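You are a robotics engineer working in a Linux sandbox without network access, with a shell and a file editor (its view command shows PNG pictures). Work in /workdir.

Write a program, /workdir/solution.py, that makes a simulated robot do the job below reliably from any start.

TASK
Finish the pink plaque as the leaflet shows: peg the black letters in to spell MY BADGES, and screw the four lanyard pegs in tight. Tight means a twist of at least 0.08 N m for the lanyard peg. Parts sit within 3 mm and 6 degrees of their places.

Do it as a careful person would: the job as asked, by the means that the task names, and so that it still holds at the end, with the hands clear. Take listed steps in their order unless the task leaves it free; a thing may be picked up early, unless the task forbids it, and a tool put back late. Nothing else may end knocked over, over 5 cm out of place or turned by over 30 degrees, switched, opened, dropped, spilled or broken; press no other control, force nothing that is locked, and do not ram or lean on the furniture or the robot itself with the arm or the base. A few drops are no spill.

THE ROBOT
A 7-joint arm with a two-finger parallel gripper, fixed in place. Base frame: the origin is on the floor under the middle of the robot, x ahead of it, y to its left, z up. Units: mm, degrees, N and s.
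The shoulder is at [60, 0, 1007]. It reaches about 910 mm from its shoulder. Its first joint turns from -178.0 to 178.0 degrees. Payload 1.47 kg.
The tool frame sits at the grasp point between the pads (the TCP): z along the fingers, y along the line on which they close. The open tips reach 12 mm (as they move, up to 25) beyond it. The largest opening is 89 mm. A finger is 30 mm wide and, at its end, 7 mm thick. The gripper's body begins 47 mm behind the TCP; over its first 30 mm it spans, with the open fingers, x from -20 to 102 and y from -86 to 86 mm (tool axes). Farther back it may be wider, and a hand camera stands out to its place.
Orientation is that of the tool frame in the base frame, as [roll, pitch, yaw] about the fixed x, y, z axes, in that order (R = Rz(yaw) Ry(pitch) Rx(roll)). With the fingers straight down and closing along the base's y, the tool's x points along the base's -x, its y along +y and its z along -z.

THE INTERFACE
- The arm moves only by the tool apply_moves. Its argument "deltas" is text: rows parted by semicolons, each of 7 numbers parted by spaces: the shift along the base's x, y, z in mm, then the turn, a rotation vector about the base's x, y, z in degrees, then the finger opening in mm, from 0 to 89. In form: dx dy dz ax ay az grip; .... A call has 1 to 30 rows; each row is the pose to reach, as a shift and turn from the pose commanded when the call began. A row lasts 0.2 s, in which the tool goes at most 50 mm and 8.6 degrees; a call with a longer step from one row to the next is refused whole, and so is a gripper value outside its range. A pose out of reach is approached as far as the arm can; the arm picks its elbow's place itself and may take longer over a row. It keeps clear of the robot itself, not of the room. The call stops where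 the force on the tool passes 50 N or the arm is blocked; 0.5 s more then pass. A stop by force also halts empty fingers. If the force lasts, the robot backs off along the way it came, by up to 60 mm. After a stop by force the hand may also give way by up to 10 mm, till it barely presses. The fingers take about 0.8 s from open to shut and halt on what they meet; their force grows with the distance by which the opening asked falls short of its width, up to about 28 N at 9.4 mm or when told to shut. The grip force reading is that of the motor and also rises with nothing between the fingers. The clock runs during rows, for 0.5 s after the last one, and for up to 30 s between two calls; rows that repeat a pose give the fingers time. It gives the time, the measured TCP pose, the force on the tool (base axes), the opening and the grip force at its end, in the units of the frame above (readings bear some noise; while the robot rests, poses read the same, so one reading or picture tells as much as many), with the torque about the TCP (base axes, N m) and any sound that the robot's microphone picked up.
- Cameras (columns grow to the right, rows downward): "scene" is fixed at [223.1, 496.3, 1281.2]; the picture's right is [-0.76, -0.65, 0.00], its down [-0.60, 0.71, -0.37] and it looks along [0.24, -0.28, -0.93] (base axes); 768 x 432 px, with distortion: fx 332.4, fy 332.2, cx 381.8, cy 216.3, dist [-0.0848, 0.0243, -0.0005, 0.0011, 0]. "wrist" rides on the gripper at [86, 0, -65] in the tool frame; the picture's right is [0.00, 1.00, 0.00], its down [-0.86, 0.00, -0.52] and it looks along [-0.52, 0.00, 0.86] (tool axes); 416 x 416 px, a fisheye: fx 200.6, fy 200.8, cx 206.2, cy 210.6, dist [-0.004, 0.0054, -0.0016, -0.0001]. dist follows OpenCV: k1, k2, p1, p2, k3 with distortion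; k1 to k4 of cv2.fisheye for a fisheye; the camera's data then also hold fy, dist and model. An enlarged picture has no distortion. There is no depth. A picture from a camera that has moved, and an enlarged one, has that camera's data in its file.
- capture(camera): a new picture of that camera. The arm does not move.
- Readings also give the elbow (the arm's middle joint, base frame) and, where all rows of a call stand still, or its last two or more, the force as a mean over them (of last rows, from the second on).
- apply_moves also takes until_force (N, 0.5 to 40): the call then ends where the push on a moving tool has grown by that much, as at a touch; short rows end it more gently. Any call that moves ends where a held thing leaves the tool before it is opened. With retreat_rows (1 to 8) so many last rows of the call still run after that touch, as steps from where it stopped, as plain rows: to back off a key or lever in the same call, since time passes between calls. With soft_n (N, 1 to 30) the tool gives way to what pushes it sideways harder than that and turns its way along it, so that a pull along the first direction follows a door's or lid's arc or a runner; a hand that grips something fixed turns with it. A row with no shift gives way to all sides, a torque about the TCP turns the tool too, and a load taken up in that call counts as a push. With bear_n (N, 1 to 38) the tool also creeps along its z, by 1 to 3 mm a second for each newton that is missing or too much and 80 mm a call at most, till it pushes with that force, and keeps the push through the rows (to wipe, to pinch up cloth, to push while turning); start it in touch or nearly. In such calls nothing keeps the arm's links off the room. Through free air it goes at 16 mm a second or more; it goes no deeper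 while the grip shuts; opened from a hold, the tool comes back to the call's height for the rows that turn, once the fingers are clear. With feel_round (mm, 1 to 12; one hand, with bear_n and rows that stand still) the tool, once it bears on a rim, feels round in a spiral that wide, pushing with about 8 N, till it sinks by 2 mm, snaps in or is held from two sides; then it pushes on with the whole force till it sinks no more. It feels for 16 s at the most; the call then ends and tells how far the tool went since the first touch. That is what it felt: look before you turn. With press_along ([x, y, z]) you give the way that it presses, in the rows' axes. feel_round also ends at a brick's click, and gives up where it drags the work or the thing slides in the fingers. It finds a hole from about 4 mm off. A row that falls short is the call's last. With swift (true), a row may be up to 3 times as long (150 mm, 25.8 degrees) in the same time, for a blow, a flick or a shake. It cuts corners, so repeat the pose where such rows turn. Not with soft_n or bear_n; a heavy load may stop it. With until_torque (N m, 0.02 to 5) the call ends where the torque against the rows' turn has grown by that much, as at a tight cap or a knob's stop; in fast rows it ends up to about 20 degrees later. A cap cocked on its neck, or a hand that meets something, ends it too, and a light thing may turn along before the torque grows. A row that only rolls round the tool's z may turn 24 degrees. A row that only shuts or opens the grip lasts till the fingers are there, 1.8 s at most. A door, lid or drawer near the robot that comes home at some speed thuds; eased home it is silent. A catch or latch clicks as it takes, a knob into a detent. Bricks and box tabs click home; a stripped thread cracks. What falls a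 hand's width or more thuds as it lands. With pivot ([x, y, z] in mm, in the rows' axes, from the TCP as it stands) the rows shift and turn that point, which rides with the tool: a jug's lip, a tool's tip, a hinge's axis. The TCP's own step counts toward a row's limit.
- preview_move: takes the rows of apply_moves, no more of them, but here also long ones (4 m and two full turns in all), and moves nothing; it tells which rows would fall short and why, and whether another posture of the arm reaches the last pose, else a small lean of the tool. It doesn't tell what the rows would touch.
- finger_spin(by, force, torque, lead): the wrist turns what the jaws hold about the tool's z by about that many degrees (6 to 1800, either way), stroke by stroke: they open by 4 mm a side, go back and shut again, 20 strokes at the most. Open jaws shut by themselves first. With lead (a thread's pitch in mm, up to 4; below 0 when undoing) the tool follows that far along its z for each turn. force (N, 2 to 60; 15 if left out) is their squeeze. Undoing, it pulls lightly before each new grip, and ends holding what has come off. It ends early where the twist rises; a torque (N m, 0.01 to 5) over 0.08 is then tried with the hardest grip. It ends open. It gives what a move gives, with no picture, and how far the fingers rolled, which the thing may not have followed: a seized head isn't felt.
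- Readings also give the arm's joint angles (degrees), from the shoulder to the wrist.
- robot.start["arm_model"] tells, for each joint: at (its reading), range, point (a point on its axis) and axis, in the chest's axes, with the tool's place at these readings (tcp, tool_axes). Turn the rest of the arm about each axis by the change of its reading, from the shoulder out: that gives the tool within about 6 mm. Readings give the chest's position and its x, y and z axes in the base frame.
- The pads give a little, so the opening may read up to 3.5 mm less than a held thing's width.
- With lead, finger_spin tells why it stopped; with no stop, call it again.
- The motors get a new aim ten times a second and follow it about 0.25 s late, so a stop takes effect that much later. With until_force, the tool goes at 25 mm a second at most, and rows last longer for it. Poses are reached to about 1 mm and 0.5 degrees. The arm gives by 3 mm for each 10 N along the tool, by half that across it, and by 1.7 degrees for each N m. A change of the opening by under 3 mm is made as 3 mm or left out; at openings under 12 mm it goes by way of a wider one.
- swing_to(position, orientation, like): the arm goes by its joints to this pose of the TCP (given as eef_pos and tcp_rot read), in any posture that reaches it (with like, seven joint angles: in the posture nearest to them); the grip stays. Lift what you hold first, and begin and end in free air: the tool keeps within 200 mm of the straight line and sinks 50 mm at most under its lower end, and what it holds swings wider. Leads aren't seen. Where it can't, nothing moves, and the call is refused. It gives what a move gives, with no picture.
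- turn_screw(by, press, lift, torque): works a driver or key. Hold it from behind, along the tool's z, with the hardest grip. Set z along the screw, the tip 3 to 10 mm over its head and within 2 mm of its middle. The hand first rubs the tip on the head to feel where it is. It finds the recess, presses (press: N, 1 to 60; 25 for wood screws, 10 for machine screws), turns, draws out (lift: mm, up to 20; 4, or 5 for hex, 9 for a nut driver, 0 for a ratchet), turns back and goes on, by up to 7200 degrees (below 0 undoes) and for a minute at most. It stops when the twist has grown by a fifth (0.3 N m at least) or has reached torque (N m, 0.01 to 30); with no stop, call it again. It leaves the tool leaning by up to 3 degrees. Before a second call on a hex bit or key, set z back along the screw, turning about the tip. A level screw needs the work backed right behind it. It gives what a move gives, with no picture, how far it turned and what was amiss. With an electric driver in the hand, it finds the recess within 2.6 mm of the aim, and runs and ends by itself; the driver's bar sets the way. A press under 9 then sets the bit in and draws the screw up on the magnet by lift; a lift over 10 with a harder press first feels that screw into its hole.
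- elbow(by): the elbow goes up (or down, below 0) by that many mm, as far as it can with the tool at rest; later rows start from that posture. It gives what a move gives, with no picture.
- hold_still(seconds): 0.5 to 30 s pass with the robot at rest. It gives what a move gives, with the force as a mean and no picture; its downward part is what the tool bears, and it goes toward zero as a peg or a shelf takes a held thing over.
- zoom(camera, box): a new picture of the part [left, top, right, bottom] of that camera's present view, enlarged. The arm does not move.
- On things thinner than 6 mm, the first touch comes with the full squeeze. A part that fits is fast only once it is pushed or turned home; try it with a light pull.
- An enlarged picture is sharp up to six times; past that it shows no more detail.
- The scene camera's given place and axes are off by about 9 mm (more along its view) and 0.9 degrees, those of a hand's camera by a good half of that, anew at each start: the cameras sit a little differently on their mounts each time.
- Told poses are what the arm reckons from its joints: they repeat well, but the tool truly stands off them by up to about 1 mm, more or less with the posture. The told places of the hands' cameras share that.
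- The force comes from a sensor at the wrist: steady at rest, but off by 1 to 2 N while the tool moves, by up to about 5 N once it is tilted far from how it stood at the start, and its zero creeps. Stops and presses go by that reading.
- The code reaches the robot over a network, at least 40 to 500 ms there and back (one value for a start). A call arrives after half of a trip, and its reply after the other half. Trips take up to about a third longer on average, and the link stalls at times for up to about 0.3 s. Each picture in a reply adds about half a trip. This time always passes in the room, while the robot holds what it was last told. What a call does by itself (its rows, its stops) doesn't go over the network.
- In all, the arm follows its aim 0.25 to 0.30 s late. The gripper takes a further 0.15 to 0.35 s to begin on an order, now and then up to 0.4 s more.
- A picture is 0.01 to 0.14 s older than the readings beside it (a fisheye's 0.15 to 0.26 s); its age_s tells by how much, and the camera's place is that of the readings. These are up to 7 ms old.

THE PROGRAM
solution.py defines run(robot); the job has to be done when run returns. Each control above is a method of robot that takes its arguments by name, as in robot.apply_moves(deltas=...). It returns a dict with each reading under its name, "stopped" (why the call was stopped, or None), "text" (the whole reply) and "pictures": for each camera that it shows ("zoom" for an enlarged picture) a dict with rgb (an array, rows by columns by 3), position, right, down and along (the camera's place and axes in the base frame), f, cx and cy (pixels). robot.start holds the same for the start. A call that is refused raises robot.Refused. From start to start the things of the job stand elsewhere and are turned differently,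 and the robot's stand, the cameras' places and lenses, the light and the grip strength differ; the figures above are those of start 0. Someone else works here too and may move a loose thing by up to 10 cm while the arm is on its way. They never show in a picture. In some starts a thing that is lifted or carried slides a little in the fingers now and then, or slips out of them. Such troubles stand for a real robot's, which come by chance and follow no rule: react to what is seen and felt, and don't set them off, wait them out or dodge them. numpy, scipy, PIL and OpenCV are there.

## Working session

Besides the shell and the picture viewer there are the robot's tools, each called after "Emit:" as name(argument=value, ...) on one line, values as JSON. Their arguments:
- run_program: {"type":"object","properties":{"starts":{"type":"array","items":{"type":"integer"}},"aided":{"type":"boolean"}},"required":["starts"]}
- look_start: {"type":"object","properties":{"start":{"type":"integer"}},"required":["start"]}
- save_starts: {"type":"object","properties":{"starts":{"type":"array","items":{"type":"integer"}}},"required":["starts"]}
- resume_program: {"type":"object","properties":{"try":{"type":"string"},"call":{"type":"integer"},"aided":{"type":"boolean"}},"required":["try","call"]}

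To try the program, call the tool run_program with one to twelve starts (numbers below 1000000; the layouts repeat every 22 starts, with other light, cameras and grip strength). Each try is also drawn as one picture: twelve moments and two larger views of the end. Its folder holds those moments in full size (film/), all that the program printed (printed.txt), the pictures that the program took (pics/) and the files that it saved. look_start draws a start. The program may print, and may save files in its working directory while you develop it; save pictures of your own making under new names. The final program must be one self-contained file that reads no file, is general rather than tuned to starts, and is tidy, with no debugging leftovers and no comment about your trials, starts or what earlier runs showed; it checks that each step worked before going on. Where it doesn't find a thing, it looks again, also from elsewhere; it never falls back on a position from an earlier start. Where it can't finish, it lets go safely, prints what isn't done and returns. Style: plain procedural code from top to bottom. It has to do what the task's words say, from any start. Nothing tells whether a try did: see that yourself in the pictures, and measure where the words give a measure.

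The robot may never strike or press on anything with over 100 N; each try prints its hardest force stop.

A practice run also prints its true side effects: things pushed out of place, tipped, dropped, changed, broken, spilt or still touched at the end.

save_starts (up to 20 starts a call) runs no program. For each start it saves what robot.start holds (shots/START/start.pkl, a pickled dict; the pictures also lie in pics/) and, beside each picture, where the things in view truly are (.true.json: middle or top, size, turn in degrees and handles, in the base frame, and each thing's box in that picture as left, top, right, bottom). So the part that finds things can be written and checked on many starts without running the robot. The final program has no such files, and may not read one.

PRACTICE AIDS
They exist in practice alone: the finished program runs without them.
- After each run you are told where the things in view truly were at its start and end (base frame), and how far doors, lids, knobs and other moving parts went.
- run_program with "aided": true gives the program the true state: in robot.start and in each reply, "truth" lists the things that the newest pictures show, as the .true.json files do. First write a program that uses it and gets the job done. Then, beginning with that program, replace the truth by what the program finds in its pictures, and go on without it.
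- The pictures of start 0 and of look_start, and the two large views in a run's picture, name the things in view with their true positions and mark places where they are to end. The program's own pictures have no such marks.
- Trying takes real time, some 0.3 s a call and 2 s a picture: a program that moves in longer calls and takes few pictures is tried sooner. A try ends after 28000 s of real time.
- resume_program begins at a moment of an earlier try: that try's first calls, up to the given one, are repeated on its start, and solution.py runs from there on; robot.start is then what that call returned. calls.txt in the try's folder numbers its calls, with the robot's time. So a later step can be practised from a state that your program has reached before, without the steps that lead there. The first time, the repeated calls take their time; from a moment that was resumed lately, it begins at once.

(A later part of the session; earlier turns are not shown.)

Emit:
run_program(starts=[0], aided=true)

```text
start 0: the program ran to its end; ended at 11 s after 14 calls; force stops 0; side effects: none; picture: runs/004_start0/film.png
truly, at the start (base frame, mm): pink badge plaque middle [587.0, 401.0, 750.0], turned -46.0 degrees; thick letter m middle [422.0, 363.0, 758.0], turned -51.0 degrees; thick letter y middle [440.0, 261.0, 752.0], turned 162.0 degrees; thick letter b middle [308.0, 590.0, 747.0], turned -47.0 degrees; thick letter a middle [844.0, 203.0, 749.0], turned 117.0 degrees; thick letter d middle [576.0, 209.0, 758.0], turned -38.0 degrees; thick letter g middle [266.0, 437.0, 753.0], turned -135.0 degrees; thick letter e middle [364.0, 315.0, 750.0], turned -9.0 degrees; thick letter s middle [371.0, 414.0, 758.0], turned -31.0 degrees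; lanyard peg middle [642.0, 50.0, 751.0], turned -96.0 degrees; lanyard peg middle [576.0, 77.0, 751.0], turned -117.0 degrees; lanyard peg middle [705.0, -13.0, 751.0], turned -111.0 degrees; lanyard peg middle [752.0, 17.0, 751.0], turned -132.0 degrees; drying strip middle [447.0, 337.0, 748.0], turned -45.0 degrees
truly, at the end (base frame, mm): pink badge plaque middle [587.0, 401.0, 750.0], turned -46.0 degrees; thick letter m middle [422.0, 363.0, 758.0], turned -51.0 degrees; thick letter y middle [440.0, 261.0, 752.0], turned 162.0 degrees; thick letter b middle [308.0, 590.0, 747.0], turned -47.0 degrees; thick letter a middle [844.0, 203.0, 749.0], turned 117.0 degrees; thick letter d middle [576.0, 209.0, 758.0], turned -38.0 degrees; thick letter g middle [266.0, 437.0, 753.0], turned -135.0 degrees; thick letter e middle [364.0, 315.0, 750.0], turned -9.0 degrees; thick letter s middle [371.0, 414.0, 758.0], turned -31.0 degrees; lanyard peg middle [642.0, 50.0, 751.0], turned -96.0 degrees; lanyard peg middle [576.0, 77.0, 751.0], turned -117.0 degrees; lanyard peg middle [705.0, -13.0, 751.0], turned -111.0 degrees; lanyard peg middle [752.0, 17.0, 751.0], turned -132.0 degrees; drying block middle [709.0, 76.0, 748.0], turned -45.0 degrees; drying strip middle [447.0, 337.0, 748.0], turned -45.0 degrees; plaque leaflet middle [807.0, 520.0, 873.0], turned -55.0 degrees
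0], 'yaw': -132.0, 'tilt': 81, 'foot_top_z': [732.0, 769.0]}, {'name': 'drying strip', 'centre': [447.0, 337.0, 748.0], 'size': [586.0, 76.0, 16.0], 'yaw': -45.0, 'tilt': 0, 'foot_top_z': [740.0, 756.0]}]
move clock: 3.6
eef_pos: [599.0, 462.1, 1022.1]
tcp_rot: [179.4, 8.3, -143.0]
ft_force: [-0.6, -0.3, -0.5]
ft_torque: [0.04, -0.1, 0.0]
width: 88.8
grip_force: 0.0
joint angles: [40.5, 56.8, 0.3, 23.8, -0.2, 91.1, -176.3]
elbow: [268.1, 178.1, 1123.0]
out of reach, approached as far as the arm can: row 10 (row 10: joint 7 at its end (1 is at the shoulder); short by 6.0 mm and 1.0 degrees)
joints allow a turn about the tool's z of: [350.0, 0.0]
chest position: [0.1, 0.1, 1007.1]
chest axes: [[1.0, 0.0, 0.0], [0.0, 1.0, 0.0], [0.0, 0.0, 1.0]] []
z 0.82 times; it has an f, cx and cy of its own ['zoom']
z 1.84 times; it has an f, cx and cy of its own ['zoom']
z 1.86 times; it has an f, cx and cy of its own ['zoom']
z 1.97 times; it has an f, cx and cy of its own ['zoom']
z 2.00 times; it has an f, cx and cy of its own ['zoom']
move clock: 6.5
eef_pos: [599.1, 460.7, 1019.5]
tcp_rot: [179.4, 7.8, -143.0]
ft_force: [-0.3, 0.1, -0.7]
ft_torque: [-0.01, -0.06, -0.01]
width: 88.8
grip_force: 0.1
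joint angles: [40.4, 56.9, 0.4, 24.0, -0.2, 91.3, -176.4]
elbow: [269.1, 177.9, 1123.0]
out of reach, approached as far as the arm can: row 1 (row 1: joint 7 at its end (1 is at the shoulder); short by 14.0 mm and 6.0 degrees)
joints allow a turn about the tool's z of: [360.0, 0.0]
chest position: [0.1, 0.1, 1007.1]
chest axes: [[1.0, 0.0, 0.0], [0.0, 1.0, 0.0], [0.0, 0.0, 1.0]] []
z 0.82 times; it has an f, cx and cy of its own ['zoom']
z 2.71 times; it has an f, cx and cy of its own ['zoom']
z 5.81 times; it has an f, cx and cy of its own ['zoom']
z 2.81 times; it has an f, cx and cy of its own ['zoom']
move clock: 10.1
eef_pos: [622.0, 118.1, 875.1]
tcp_rot: [-179.7, -16.5, -136.6]
ft_force: [-0.2, 0.3, -0.3]
ft_torque: [-0.06, -0.03, 0.01]
width: 88.8
grip_force: 0.2
joint angles: [-25.8, 84.8, 103.7, 72.9, -87.9, 121.0, -175.1]
elbow: [344.0, -81.1, 1046.1]
out of reach, approached as far as the arm can: row 9 (row 9: joint 7 at its end (1 is at the shoulder); short by 7.0 mm and 1.0 degrees)
joints allow a turn about the tool's z of: [350.0, 0.0]
chest position: [0.1, -0.0, 1007.1]
chest axes: [[1.0, -0.0002, 0.0], [0.0002, 1.0, 0.0], [0.0, 0.0, 1.0]] []
z 2.71 times; it has an f, cx and cy of its own ['zoom']
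z 4.49 times; it has an f, cx and cy of its own ['zoom']
```

```bash
cd /workdir; ls runs/004_start0 runs/004_start0/pics; cat runs/004_start0/calls.txt; cat runs/004_start0/pics/002_zoom.json; python3 -c "
from PIL import Image; import glob
for f in sorted(glob.glob('runs/004_start0/pics/*.png')): print(f, Image.open(f).size)"; head -c 1500 runs/004_start0/printed.txt
```

```text
runs/004_start0:
calls.txt
film
film.png
log.pkl
pics
printed.txt
solution.py

runs/004_start0/pics:
000_scene.json
000_scene.png
000_wrist.json
000_wrist.png
002_zoom.json
002_zoom.png
003_zoom.json
003_zoom.png
004_zoom.json
004_zoom.png
005_zoom.json
005_zoom.png
006_zoom.json
006_zoom.png
009_zoom.json
009_zoom.png
010_zoom.json
010_zoom.png
011_zoom.json
011_zoom.png
012_zoom.json
012_zoom.png
014_zoom.json
014_zoom.png
015_zoom.json
015_zoom.png
1 3.6 s apply_moves
2 3.8 s zoom
3 4.0 s zoom
4 4.2 s zoom
5 4.5 s zoom
6 4.7 s zoom
7 6.5 s apply_moves
8 6.6 s zoom
9 6.8 s zoom
10 7.0 s zoom
11 7.2 s zoom
12 10.1 s apply_moves
13 10.3 s zoom
14 10.5 s zoom
{"position": [524.0, 403.3, 1075.1], "right": [-0.6023, 0.7982, 0.0115], "down": [0.6212, 0.4595, 0.6348], "along": [0.5015, 0.3894, -0.7726], "f": 163.8, "cx": 203.4, "cy": 214.1, "age_s": 0.166}runs/004_start0/pics/000_scene.png (768, 432)
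runs/004_start0/pics/000_wrist.png (416, 416)
runs/004_start0/pics/002_zoom.png (416, 416)
runs/004_start0/pics/003_zoom.png (416, 416)
runs/004_start0/pics/004_zoom.png (416, 416)
runs/004_start0/pics/005_zoom.png (416, 416)
runs/004_start0/pics/006_zoom.png (416, 416)
runs/004_start0/pics/009_zoom.png (416, 416)
runs/004_start0/pics/010_zoom.png (416, 416)
runs/004_start0/pics/011_zoom.png (416, 416)
runs/004_start0/pics/012_zoom.png (416, 416)
runs/004_start0/pics/014_zoom.png (416, 416)
runs/004_start0/pics/015_zoom.png (768, 435)
dict_keys(['stopped', 'text', 'clock', 'eef_pos', 'tcp_rot', 'ft_force', 'ft_torque', 'width', 'grip_force', 'joint angles', 'elbow', 'chest position', 'chest axes', 'truth', 'pictures', 'arm_model'])
[{'name': 'pink badge plaque', 'centre': [587.0, 401.0, 750.0], 'size': [531.0, 154.0, 19.0], 'yaw': -46.0, 'tilt': 0, 'foot_top_z': [740.0, 759.0]}, {'name': 'thick letter m', 'centre': [422.0, 363.0, 758.0], 'size': [52.0, 52.0, 20.0], 'yaw': -51.0, 'tilt': 0, 'foot_top_z': [748.0, 768.0]}, {'name': 'thick letter y', 'centre': [440.0, 261.0, 752.0], 'size': [48.0, 52.0, 20.0], 'yaw': 162.0, 'tilt': 17, 'foot_top_z': [732.0, 772.0]}, {'name': 'thick letter b', 'centre': [308.0, 590.0, 747.0], 'size': [41.0, 52.0, 20.0], 'yaw': -47.0, 'tilt': 15, 'foot_top_z': [732.0, 762.0]}, {'name': 'thick letter a', 'centre': [844.0, 203.0, 749.0], 'size': [50.0, 51.0, 20.0], 'yaw': 117.0, 'tilt': 13, 'foot_top_z': [732.0, 766.0]}, {'name': 'thick letter d', 'centre': [576.0, 209.0, 758.0], 'size': [42.0, 52.0, 20.0], 'yaw': -38.0, 'tilt': 0, 'foot_top_z': [748.0, 768.0]}, {'name': 'thick letter g', 'centre': [266.0, 437.0, 753.0], 'size': [44.0, 51.0, 20.0], 'yaw': -135.0, 'tilt': 12, 'foot_top_z': [739.0, 768.0]}, {'name': 'thick letter e', 'centre': [364.0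, 315.0, 750.0], 'size': [41.0, 52.0, 20.0], 'yaw': -9.0, 'tilt': 0, 'foot_top_z': [740.0, 760.0]}, {'name': 'thick letter s', 'centre': [371.0, 414.0, 758.0], 'size': [35.0, 50.0, 20.0], 'yaw': -31.0, 'tilt': 0, 'foot_top_z': [748.0, 76
```

View /workdir/runs/004_start0/film.png

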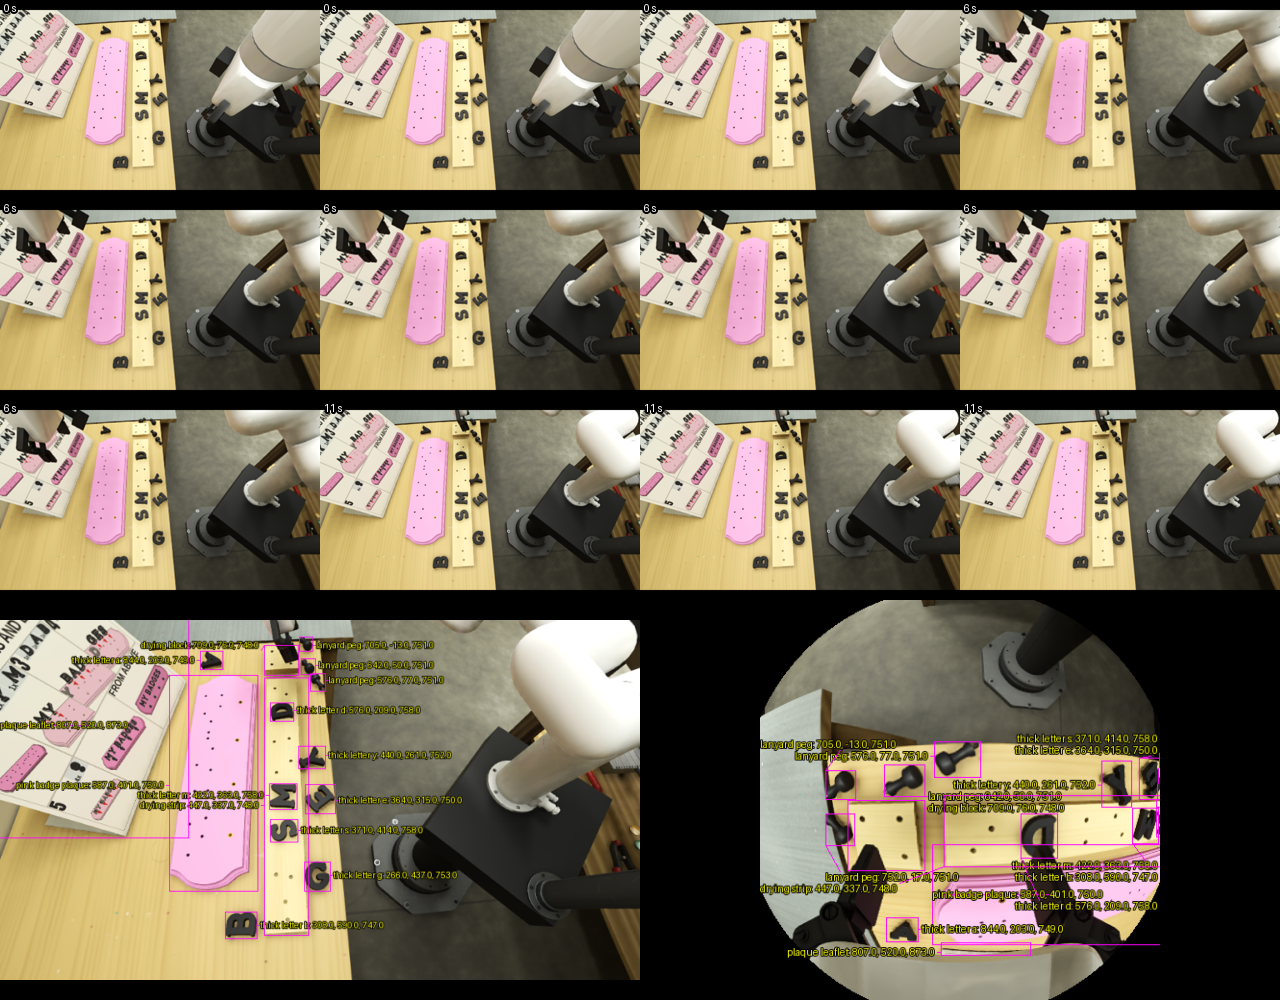

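```bash
cd /workdir; cat > m.py <<'E'
import sys,glob
from PIL import Image, ImageDraw
def mont(files,out,cols=3,size=None,rot=0):
    ims=[]
    for f in files:
        im=Image.open(f).convert('RGB')
        if rot: im=im.rotate(rot)
        if size: im=im.resize((size,int(size*im.size[1]/im.size[0])),Image.LANCZOS)
        ImageDraw.Draw(im).text((3,3),f.split('/')[-1][:-4],fill=(255,0,0)); ims.append(im)
    w=max(i.size[0] for i in ims);h=max(i.size[1] for i in ims)
    M=Image.new('RGB',(w*min(cols,len(ims)),h*((len(ims)+cols-1)//cols)))
    for k,i in enumerate(ims): M.paste(i,(k%cols*w,k//cols*h))
    M.save(out)
if __name__=='__main__':
    import argparse
    a=argparse.ArgumentParser(); a.add_argument('files',nargs='+'); a.add_argument('-o',default='v/m.png'); a.add_argument('-c',type=int,default=3); a.add_argument('-s',type=int); a.add_argument('-r',type=int,default=0)
    a=a.parse_args(); mont(a.files,a.o,a.c,a.s,a.r)
E
python3 m.py runs/004_start0/pics/0{02,03,04,05,06,10,11,12,14}_zoom.png -r 180 -s 500
```

```text
(no output)
```

View /workdir/v/m.png

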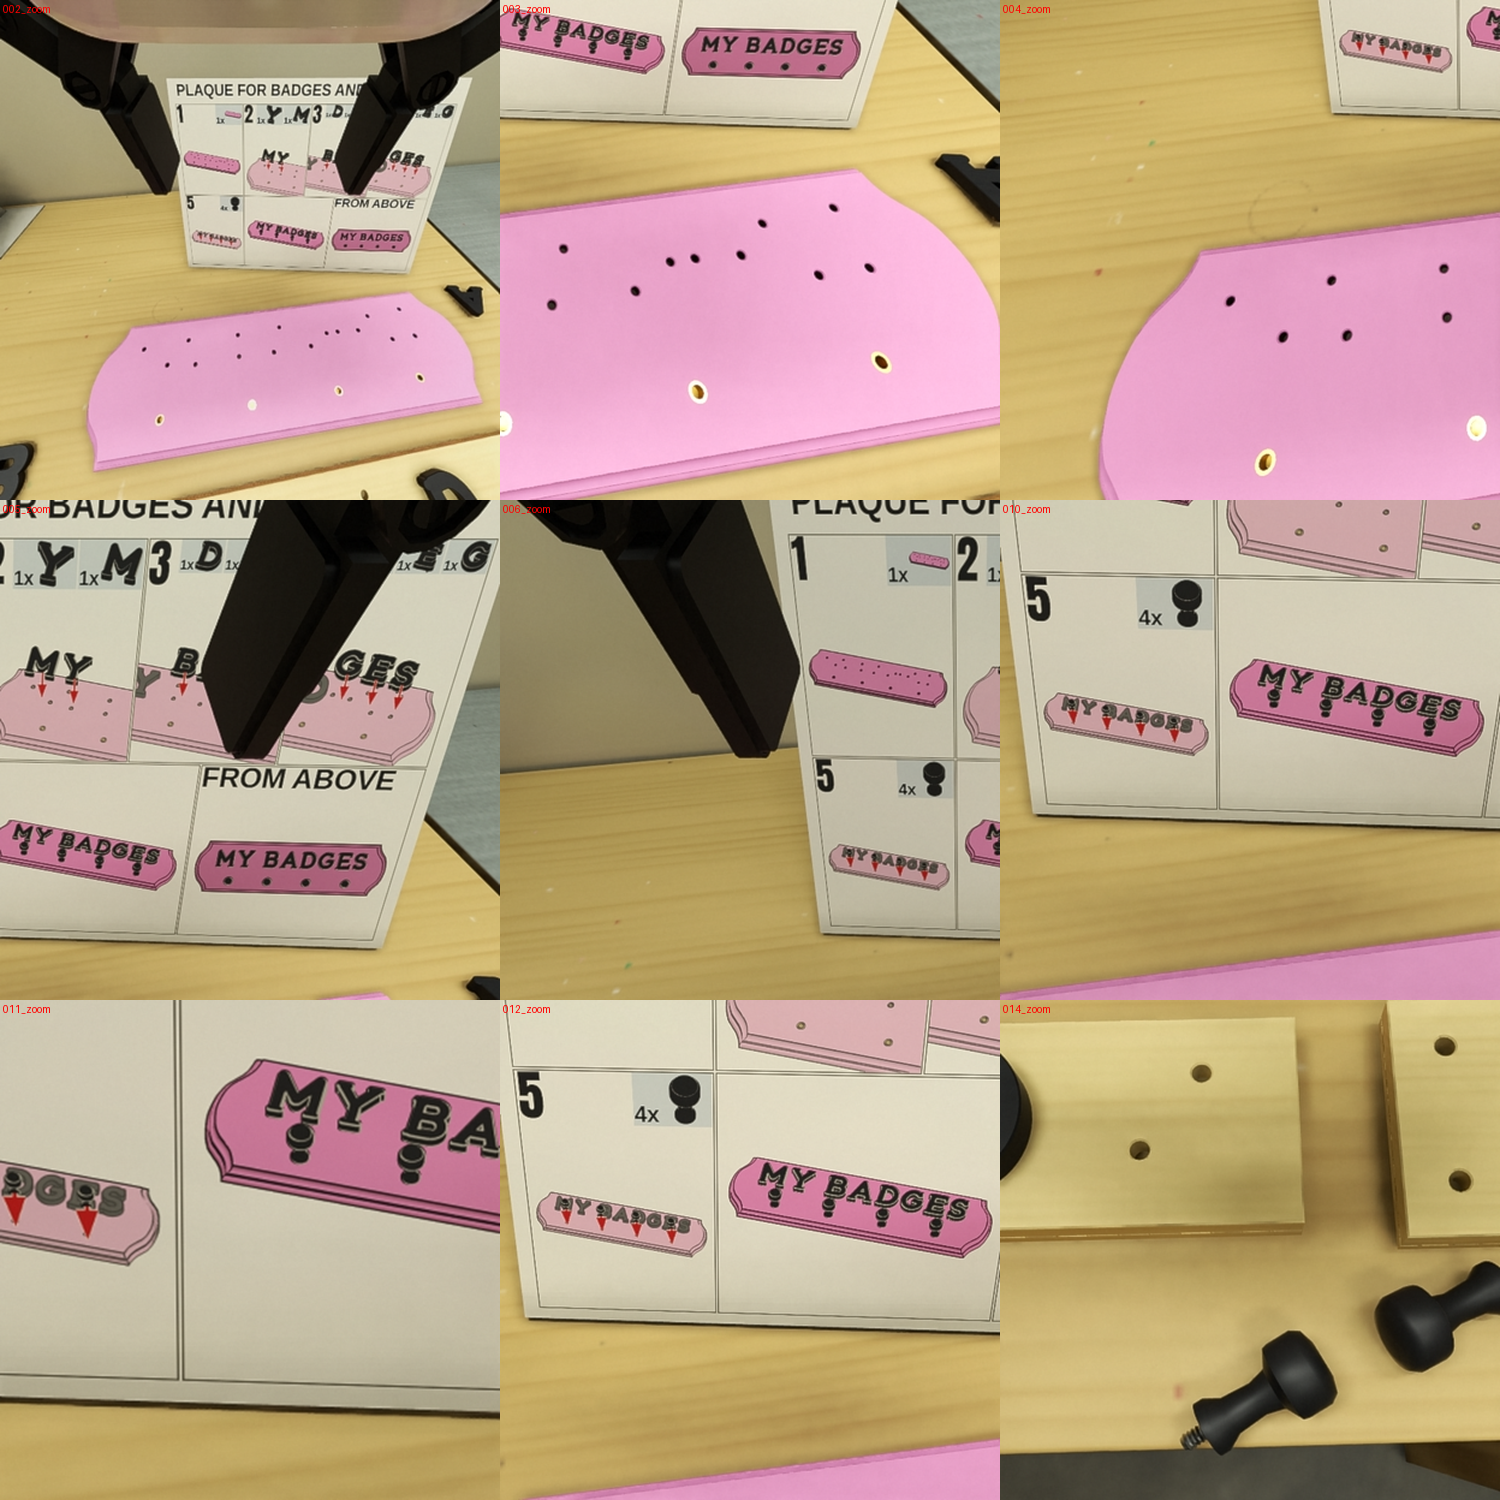

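```bash
cd /workdir; python3 - <<'E'
import json,pickle
S={}
for i in range(22):
    for c in ('scene','wrist'):
        for t in json.load(open(f'shots/{i}/pics/000_{c}.true.json'))['things']:
            S.setdefault(t['name'],set()).add(tuple(t['size']))
print(S)
for n in (3,4,10,11,14): print(open(f'runs/004_start0/pics/{n:03d}_zoom.json').read())
L=pickle.load(open('runs/004_start0/log.pkl','rb'))
print(L[1][1].keys(), L[0][1].keys())
print({k:v for k,v in L[1][1]['pictures']['zoom'].items() if k!='rgb'})
print(L[0][1]['eef_pos'],L[0][1]['tcp_rot'])
E
cat > lib0.py <<'E'
import numpy as np, cv2, pickle, time
from types import SimpleNamespace
from scipy.spatial.transform import Rotation as Rot
def rotv(v): return Rot.from_rotvec(np.asarray(v,float),degrees=True).as_matrix()
def vrot(R): return Rot.from_matrix(R).as_rotvec(degrees=True)
def rz(a): return rotv([0,0,a])
def unit(v): v=np.asarray(v,float); return v/np.linalg.norm(v)
def wrap(a): return (a+180)%360-180
FLIP=np.diag([1.,-1,-1])
def tool_rot(psi,tilt=(0,0)): return rotv([tilt[0],tilt[1],0])@rz(psi)@FLIP
def split_rot(R):
    ax=np.cross([0,0,-1.],R[:,2]); s=np.linalg.norm(ax)
    t=ax/max(s,1e-9)*np.degrees(np.arctan2(s,-R[2,2]))
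    x=rotv(-t)@R[:,0]
    return np.degrees(np.arctan2(x[1],x[0])),t[:2]
def azimuth(p): return np.degrees(np.arctan2(p[1],p[0]-60))
def note(S,r):
    S.r=r; S.p=np.array(r['eef_pos'],float); S.R=Rot.from_euler('xyz',r['tcp_rot'],degrees=True).as_matrix()
    psi,S.tilt=split_rot(S.R); S.psi+=wrap(psi-S.psi); return r
def begin(robot):
    r=robot.start; q=r['joint angles']
    S=SimpleNamespace(robot=robot,psi=q[0]-q[6],grip=89.,log=[]); note(S,r); return S
def rows_text(rows): return ';'.join(' '.join(f'{v:.3f}' for v in row) for row in rows)
def move(S,p,psi=None,tilt=(0,0),grip=None,step=45,**kw):
    psi=S.psi if psi is None else psi
    if grip is not None: S.grip=grip
    p=np.array(p,float); tilt=np.array(tilt,float)
    while True:
        n=int(max(1,np.ceil(np.linalg.norm(p-S.p)/step),np.ceil(np.hypot(psi-S.psi,np.linalg.norm(tilt-S.tilt))/7.5)))
        rows=[[*((p-S.p)*k/n),*vrot(tool_rot(S.psi+(psi-S.psi)*k/n,S.tilt+(tilt-S.tilt)*k/n)@S.R.T),S.grip] for k in range(1,min(n,22)+1)]
        r=note(S,S.robot.apply_moves(deltas=rows_text(rows),**kw))
        if n<=22 or r['stopped'] or 'out of reach' in r['text']: return r
CAMP=np.array([86,0,-65.]); CAMR=np.array([[0,1,0],[-.8565,0,-.516],[-.516,0,.8565]])
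def zoom_at(S,target,times,name=''):
    w=S.robot.start['pictures']['wrist']
    d=CAMR@(S.R.T@(np.array(target)-S.p)-CAMP)
    th=np.arctan2(np.hypot(d[0],d[1]),d[2]); u=np.array([w['cx'],w['cy']])+w['f']*th*d[:2]/max(np.hypot(d[0],d[1]),1e-9)
    h=208/times; u=np.clip(u,h,416-h)
    r=S.robot.zoom(camera='wrist',box=[float(v) for v in (*(u-h),*(u+h))])
    S.log.append(dict(name=name,pic=r['pictures']['zoom'],p=S.p,R=S.R,q=S.r['joint angles'],width=S.r['width'],target=np.array(target),truth=r.get('truth')))
    return r['pictures']['zoom']
def cam_to(S,c,psi,tilt=(0,0)):
    r=move(S,np.array(c)-tool_rot(psi,tilt)@CAMP,psi,tilt)
    if r['stopped'] or 'out of reach' in r['text']: print('!!',r['text'])
    return r
def truth(r,name): return [t for t in r['truth'] if name in t['name']]
E
cat lib0.py > solution.py; cat >> solution.py <<'E'
def run(robot):
    S=begin(robot)
    pl=truth(robot.start,'badge plaque')[0]; c=np.array(pl['centre']); c[2]=759; yaw=pl['yaw'] if pl['yaw']<0 else pl['yaw']-180
    u=rz(yaw)[:,0]; v=rz(yaw)[:,1]
    move(S,S.p*[1,1,0]+[0,0,1000])
    for k,(a,b,h,dpsi) in enumerate([(-150,-30,230,90),(0,-30,230,150),(150,-30,230,90),(150,-30,200,-90),(0,-30,200,-150),(-150,-30,200,-90),(0,-20,400,-90),(0,-20,400,90)]):
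        cam=c+a*u+b*v+[0,0,h]
        cam_to(S,cam,azimuth(cam)+dpsi); print(S.r['joint angles'],S.p,S.psi)
        if h<300:
            zoom_at(S,c+a*u,2.5,'plq')
            zoom_at(S,c+(a+(100 if dpsi<0 else -100))*u,2.5,'plq')
        else:
            for aa in (-150,-50,50,150): zoom_at(S,c+aa*u,6,'plq')
    for L in 'medb':
        t=np.array(truth(robot.start,'letter '+L)[0]['centre'])+[0,0,4]
        cam=t+[0,0,220]; cam_to(S,cam,azimuth(cam)+90); zoom_at(S,t,6,L)
        for dpsi in (90,160):
            psi=azimuth(t)+dpsi; move(S,t+[0,0,60],psi); zoom_at(S,t,6,L)
        move(S,S.p+[0,0,60])
    t=np.array(truth(robot.start,'peg')[1]['centre'])
    cam=t+[0,0,220]; cam_to(S,cam,azimuth(cam)+90); zoom_at(S,t,6,'peg')
    cam=t+[0,0,150]; cam_to(S,cam,azimuth(cam)+90); zoom_at(S,t,6,'peg')
    move(S,c+[0,0,70]-50*v,azimuth(c)+90)
    for g in (89,52,26,0):
        move(S,S.p,grip=g); print(g,S.r['width']); zoom_at(S,S.p+[0,0,-15],3,'fing')
    pickle.dump(S.log,open('log.pkl','wb'))
E
```

```text
Traceback (most recent call last):
  File "<stdin>", line 6, in <module>
KeyError: 'size'
```

Emit:
run_program(starts=[0], aided=true)

```text
start 0: the program ran to its end; ended at 81 s after 71 calls; force stops 0; side effects: none; picture: runs/005_start0/film.png
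truly, at the start (base frame, mm): pink badge plaque middle [587.0, 401.0, 750.0], turned -46.0 degrees; thick letter m middle [422.0, 363.0, 758.0], turned -51.0 degrees; thick letter y middle [440.0, 261.0, 752.0], turned 162.0 degrees; thick letter b middle [308.0, 590.0, 747.0], turned -47.0 degrees; thick letter a middle [844.0, 203.0, 749.0], turned 117.0 degrees; thick letter d middle [576.0, 209.0, 758.0], turned -38.0 degrees; thick letter g middle [266.0, 437.0, 753.0], turned -135.0 degrees; thick letter e middle [364.0, 315.0, 750.0], turned -9.0 degrees; thick letter s middle [371.0, 414.0, 758.0], turned -31.0 degrees; lanyard peg middle [642.0, 50.0, 751.0], turned -96.0 degrees; lanyard peg middle [576.0, 77.0, 751.0], turned -117.0 degrees; lanyard peg middle [705.0, -13.0, 751.0], turned -111.0 degrees; lanyard peg middle [752.0, 17.0, 751.0], turned -132.0 degrees; drying strip middle [447.0, 337.0, 748.0], turned -45.0 degrees
truly, at the end (base frame, mm): pink badge plaque middle [587.0, 401.0, 750.0], turned -46.0 degrees; thick letter m middle [422.0, 363.0, 758.0], turned -51.0 degrees; thick letter y middle [440.0, 261.0, 752.0], turned 162.0 degrees; thick letter b middle [308.0, 590.0, 747.0], turned -47.0 degrees; thick letter a middle [844.0, 203.0, 749.0], turned 117.0 degrees; thick letter d middle [576.0, 209.0, 758.0], turned -38.0 degrees; thick letter g middle [266.0, 437.0, 753.0], turned -135.0 degrees; thick letter e middle [364.0, 315.0, 750.0], turned -9.0 degrees; thick letter s middle [371.0, 414.0, 758.0], turned -31.0 degrees; lanyard peg middle [642.0, 50.0, 751.0], turned -96.0 degrees; lanyard peg middle [576.0, 77.0, 751.0], turned -117.0 degrees; lanyard peg middle [705.0, -13.0, 751.0], turned -111.0 degrees; lanyard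 peg middle [752.0, 17.0, 751.0], turned -132.0 degrees; drying strip middle [447.0, 337.0, 748.0], turned -45.0 degrees; plaque leaflet middle [807.0, 520.0, 873.0], turned -55.0 degrees; drying block middle [709.0, 76.0, 748.0], turned -45.0 degrees
truly, parts that move: red gift box right inner wall turns from 90 (shut) to 0 (open) degrees: 0 at the start, 0 to 0 on the way, 0 at the end; red gift box right wall top turns from 90 (shut) to 0 (open) degrees: 0 at the start, 0 to 0 on the way, 0 at the end
[50.2, 36.3, -10.9, 73.8, 6.9, 70.7, -101.6] [527.9 434.  924.3] 140.70017453314674
!! clock: 6.2
eef_pos: [645.7, 391.8, 923.4]
tcp_rot: [179.9, 0.1, -174.9]
ft_force: [-0.1, -0.1, -0.7]
ft_torque: [0.02, -0.02, 0.0]
width: 88.8
grip_force: 0.0
joint angles: [34.2, 66.1, -2.3, 21.4, 2.2, 92.4, -151.8]
elbow: [300.1, 160.9, 1077.9]
out of reach, approached as far as the arm can: row 7 (row 7: the arm is stretched; short by 5.0 mm and 2.0 degrees)
joints allow a turn about the tool's z of: [330.0, -20.0]
chest position: [0.1, 0.1, 1007.1]
chest axes: [[1.0, -0.0001, 0.0], [0.0001, 1.0, 0.0], [0.0, 0.0, 1.0]]
[34.2, 66.1, -2.3, 21.4, 2.2, 92.4, -151.8] [645.7 391.8 923.4] 185.1000872665069
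[23.8, 46.2, -12.9, 57.8, 9.6, 76.9, -101.5] [704.7 194.2 923.7] 114.0
[54.2, 53.1, -42.9, 60.6, 33.8, 77.5, 82.7] [633.9 351.1 894.5] -66.0
[51.4, 67.5, -42.9, 30.3, 38.9, 89.4, 144.3] [599.4 459.3 893.9] -113.1
[84.3, 43.0, -38.8, 76.3, 27.1, 69.9, 83.1] [394.4 543.3 893.7] -39.20000000000002
!! clock: 24.8
eef_pos: [506.2, 465.3, 1070.4]
tcp_rot: [179.9, 0.0, -51.2]
ft_force: [-0.1, 0.2, -0.8]
ft_torque: [-0.03, -0.01, 0.0]
width: 88.8
grip_force: 0.0
joint angles: [54.1, 53.0, -36.9, 23.2, 30.2, 107.7, 90.9]
elbow: [238.0, 191.0, 1149.9]
out of reach, approached as far as the arm can: row 6 (row 6: the arm is stretched; short by 30.0 mm and 2.0 degrees)
joints allow a turn about the tool's z of: [80.0, -270.0]
chest position: [0.1, 0.1, 1007.1]
chest axes: [[1.0, 0.0, 0.0], [0.0, 1.0, 0.0], [0.0, 0.0, 1.0]]
[54.1, 53.0, -36.9, 23.2, 30.2, 107.7, 90.9] [ 506.2  465.3 1070.4] -51.20000000000002
!! clock: 29.6
eef_pos: [578.6, 371.7, 1084.3]
tcp_rot: [-180.0, 0.0, 60.1]
ft_force: [-0.3, 0.1, 0.0]
ft_torque: [-0.02, -0.04, 0.0]
width: 88.8
grip_force: 0.1
joint angles: [38.5, 50.0, -12.7, 23.0, 10.2, 107.4, -26.8]
elbow: [269.0, 150.9, 1156.0]
out of reach, approached as far as the arm can: row 16 (row 16: the arm is stretched; short by 8.0 mm and 7.0 degrees)
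joints allow a turn about the tool's z of: [200.0, -150.0]
chest position: [0.1, 0.1, 1007.1]
chest axes: [[1.0, 0.0, 0.0], [0.0, 1.0, 0.0], [0.0, 0.0, 1.0]]
[38.5, 50.0, -12.7, 23.0, 10.2, 107.4, -26.8] [ 578.6  371.7 1084.3] 60.099999999999994
89 88.8
52 52.1
26 26.1
0 0.0
```

```bash
cd /workdir; ls runs/005_start0/pics/*zoom.png | wc -l; F=(runs/005_start0/pics/*zoom.png); python3 m.py ${F[@]:20:12} -c 4 -o v/m.png;  python3 m.py ${F[0]} ${F[2]} ${F[@]:32:6} -c 4 -o v/m2.png
```

```text
38
```

View /workdir/v/m.png

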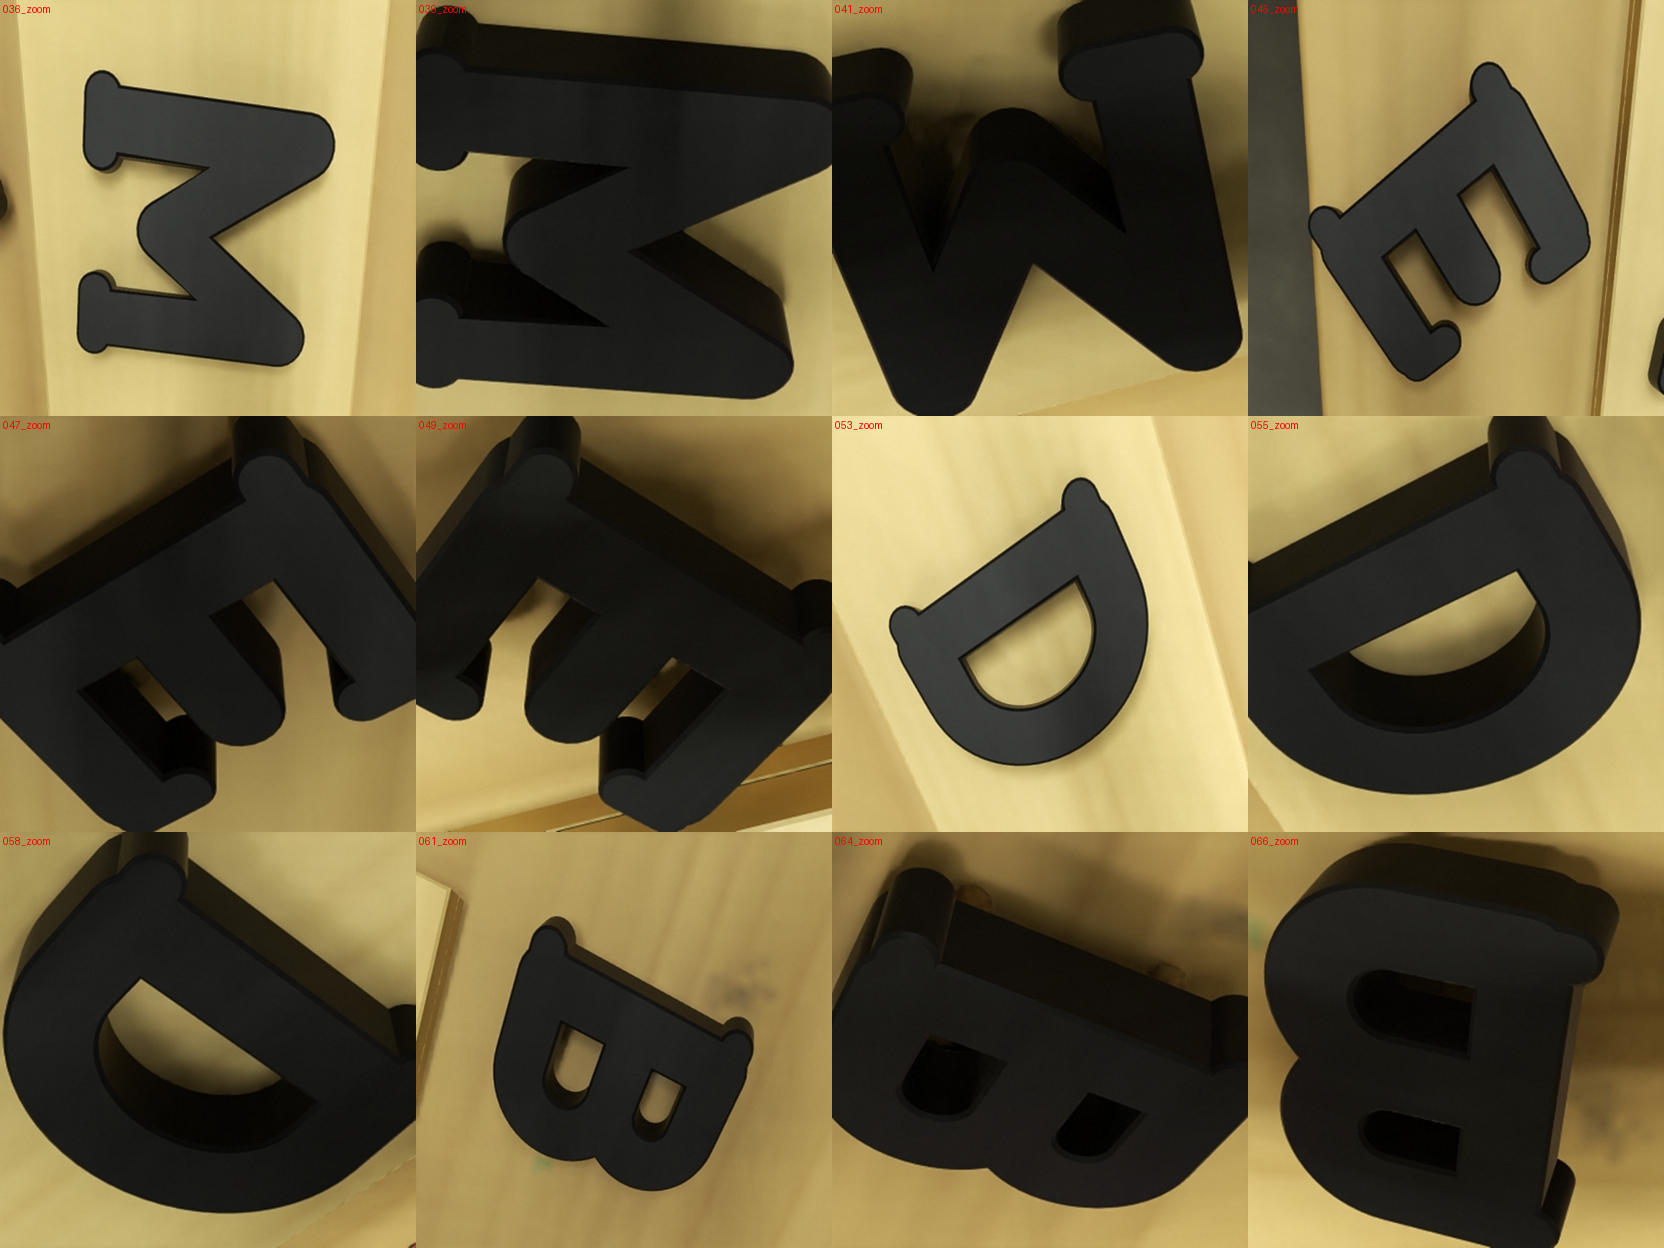

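View /workdir/v/m2.png

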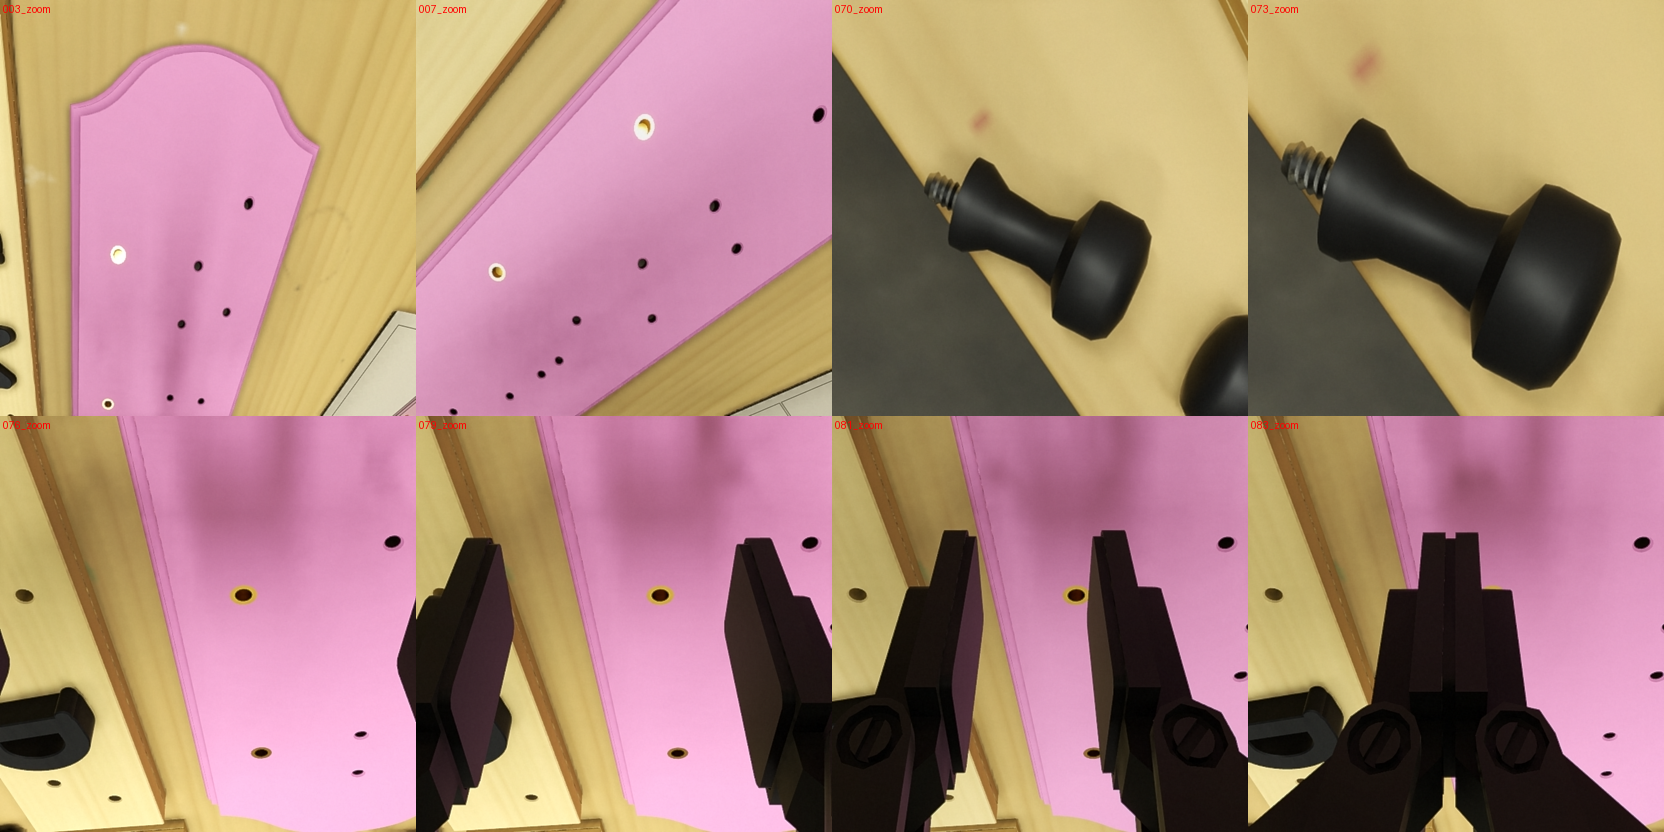

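```bash
cd /workdir; cat > an1.py <<'E'
import pickle,numpy as np,cv2
from lib0 import *
from scipy.optimize import least_squares
L=pickle.load(open('runs/005_start0/log.pkl','rb'))
for e in L[:1]+L[12:14]+L[20:22]+L[-2:]:
    P=e['pic']; print({k:v for k,v in P.items() if k!='rgb'}); 
for e in L[::3]:
    P=e['pic']; Rc=np.array([P['right'],P['down'],P['along']]); print(np.round(e['R'].T@(P['position']-e['p']),2), np.round(vrot(CAMR.T@Rc@e['R']),3))
print(L[0]['p'],L[0]['q'])
print([ (t['name'],t.get('size'),t['centre'],t['yaw']) for e in L for t in e['truth'] if 'leaf' in t['name'] or 'block' in t['name']][:3])
E
python3 an1.py;  F=(runs/005_start0/pics/*zoom.png); python3 m.py ${F[@]:12:8} -c 4 -o v/m.png
```

```text
{'position': array([461. , 486.9, 989.5]), 'right': array([ 0.6329,  0.7742, -0.0012]), 'down': array([ 0.6642, -0.5422,  0.5146]), 'along': array([ 0.3978, -0.3265, -0.8574]), 'f': 272.4, 'cx': 134.4, 'cy': 445.2, 'age_s': 0.173}
{'position': array([ 560.5,  396.2, 1136.9]), 'right': array([-0.7824, -0.6227,  0.001 ]), 'down': array([-0.5322,  0.6696,  0.5181]), 'along': array([-0.3233,  0.4048, -0.8553]), 'f': 1127.9, 'cx': 237.3, 'cy': 444.9, 'age_s': 0.179}
{'position': array([ 560.5,  396.5, 1136.5]), 'right': array([-0.7796, -0.6263,  0.0018]), 'down': array([-0.5349,  0.6674,  0.5181]), 'along': array([-0.3256,  0.403 , -0.8553]), 'f': 929.4, 'cx': 264.8, 'cy': 679.3, 'age_s': 0.165}
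{'position': array([422. , 361.7, 982.7]), 'right': array([ 0.7024,  0.7118, -0.0012]), 'down': array([ 0.6101, -0.6012,  0.5162]), 'along': array([ 0.3667, -0.3633, -0.8565]), 'f': 843.0, 'cx': 205.1, 'cy': 741.4, 'age_s': 0.166}
{'position': array([360.9, 422.9, 887.7]), 'right': array([0.7096, 0.7046, 0.0038]), 'down': array([ 0.6024, -0.6095,  0.5155]), 'along': array([ 0.3655, -0.3635, -0.8569]), 'f': 1168.8, 'cx': 211.2, 'cy': 138.7, 'age_s': 0.16}
{'position': array([498.6, 433.7, 894.1]), 'right': array([ 0.7931,  0.6091, -0.0021]), 'down': array([ 0.5232, -0.6794,  0.5144]), 'along': array([ 0.3119, -0.4091, -0.8576]), 'f': 495.0, 'cx': 207.6, 'cy': 37.1, 'age_s': 0.157}
{'position': array([498.6, 433.7, 894.1]), 'right': array([ 0.7931,  0.6091, -0.0021]), 'down': array([ 0.5232, -0.6794,  0.5144]), 'along': array([ 0.3119, -0.409 , -0.8576]), 'f': 495.0, 'cx': 207.6, 'cy': 37.1, 'age_s': 0.17}
[ 85.39  -1.66 -65.05] [0.132 0.005 0.034]
[ 86.01  -1.94 -65.95] [0.069 0.069 0.016]
[ 87.92  -0.16 -66.1 ] [0.037 0.129 0.122]
[ 87.56  -1.04 -65.5 ] [0.167 0.157 0.228]
[ 87.88   1.1  -66.5 ] [-0.042  0.137 -0.285]
[ 87.71   0.83 -65.9 ] [ 0.03   0.142 -0.031]
[ 85.25   0.81 -65.7 ] [-0.017  0.035 -0.022]
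[ 86.05  -1.28 -65.4 ] [ 0.018 -0.038  0.096]
[ 85.38  -1.06 -66.5 ] [ 0.105 -0.063  0.026]
[ 85.65  -0.55 -65.65] [-0.03  -0.055  0.087]
[ 85.77  -1.38 -65.8 ] [ 0.074 -0.034 -0.042]
[ 84.95  -0.52 -65.3 ] [-0.088 -0.053  0.008]
[ 85.05  -0.74 -65.65] [-0.021 -0.009  0.025]
[527.9 434.  924.3] [50.2, 36.3, -10.9, 73.8, 6.9, 70.7, -101.6]
[('plaque leaflet', [420.0, 193.0, 265.0], [807.0, 520.0, 873.0], -55.0), ('plaque leaflet', [420.0, 193.0, 265.0], [807.0, 520.0, 873.0], -55.0), ('plaque leaflet', [420.0, 193.0, 265.0], [807.0, 520.0, 873.0], -55.0)]
```

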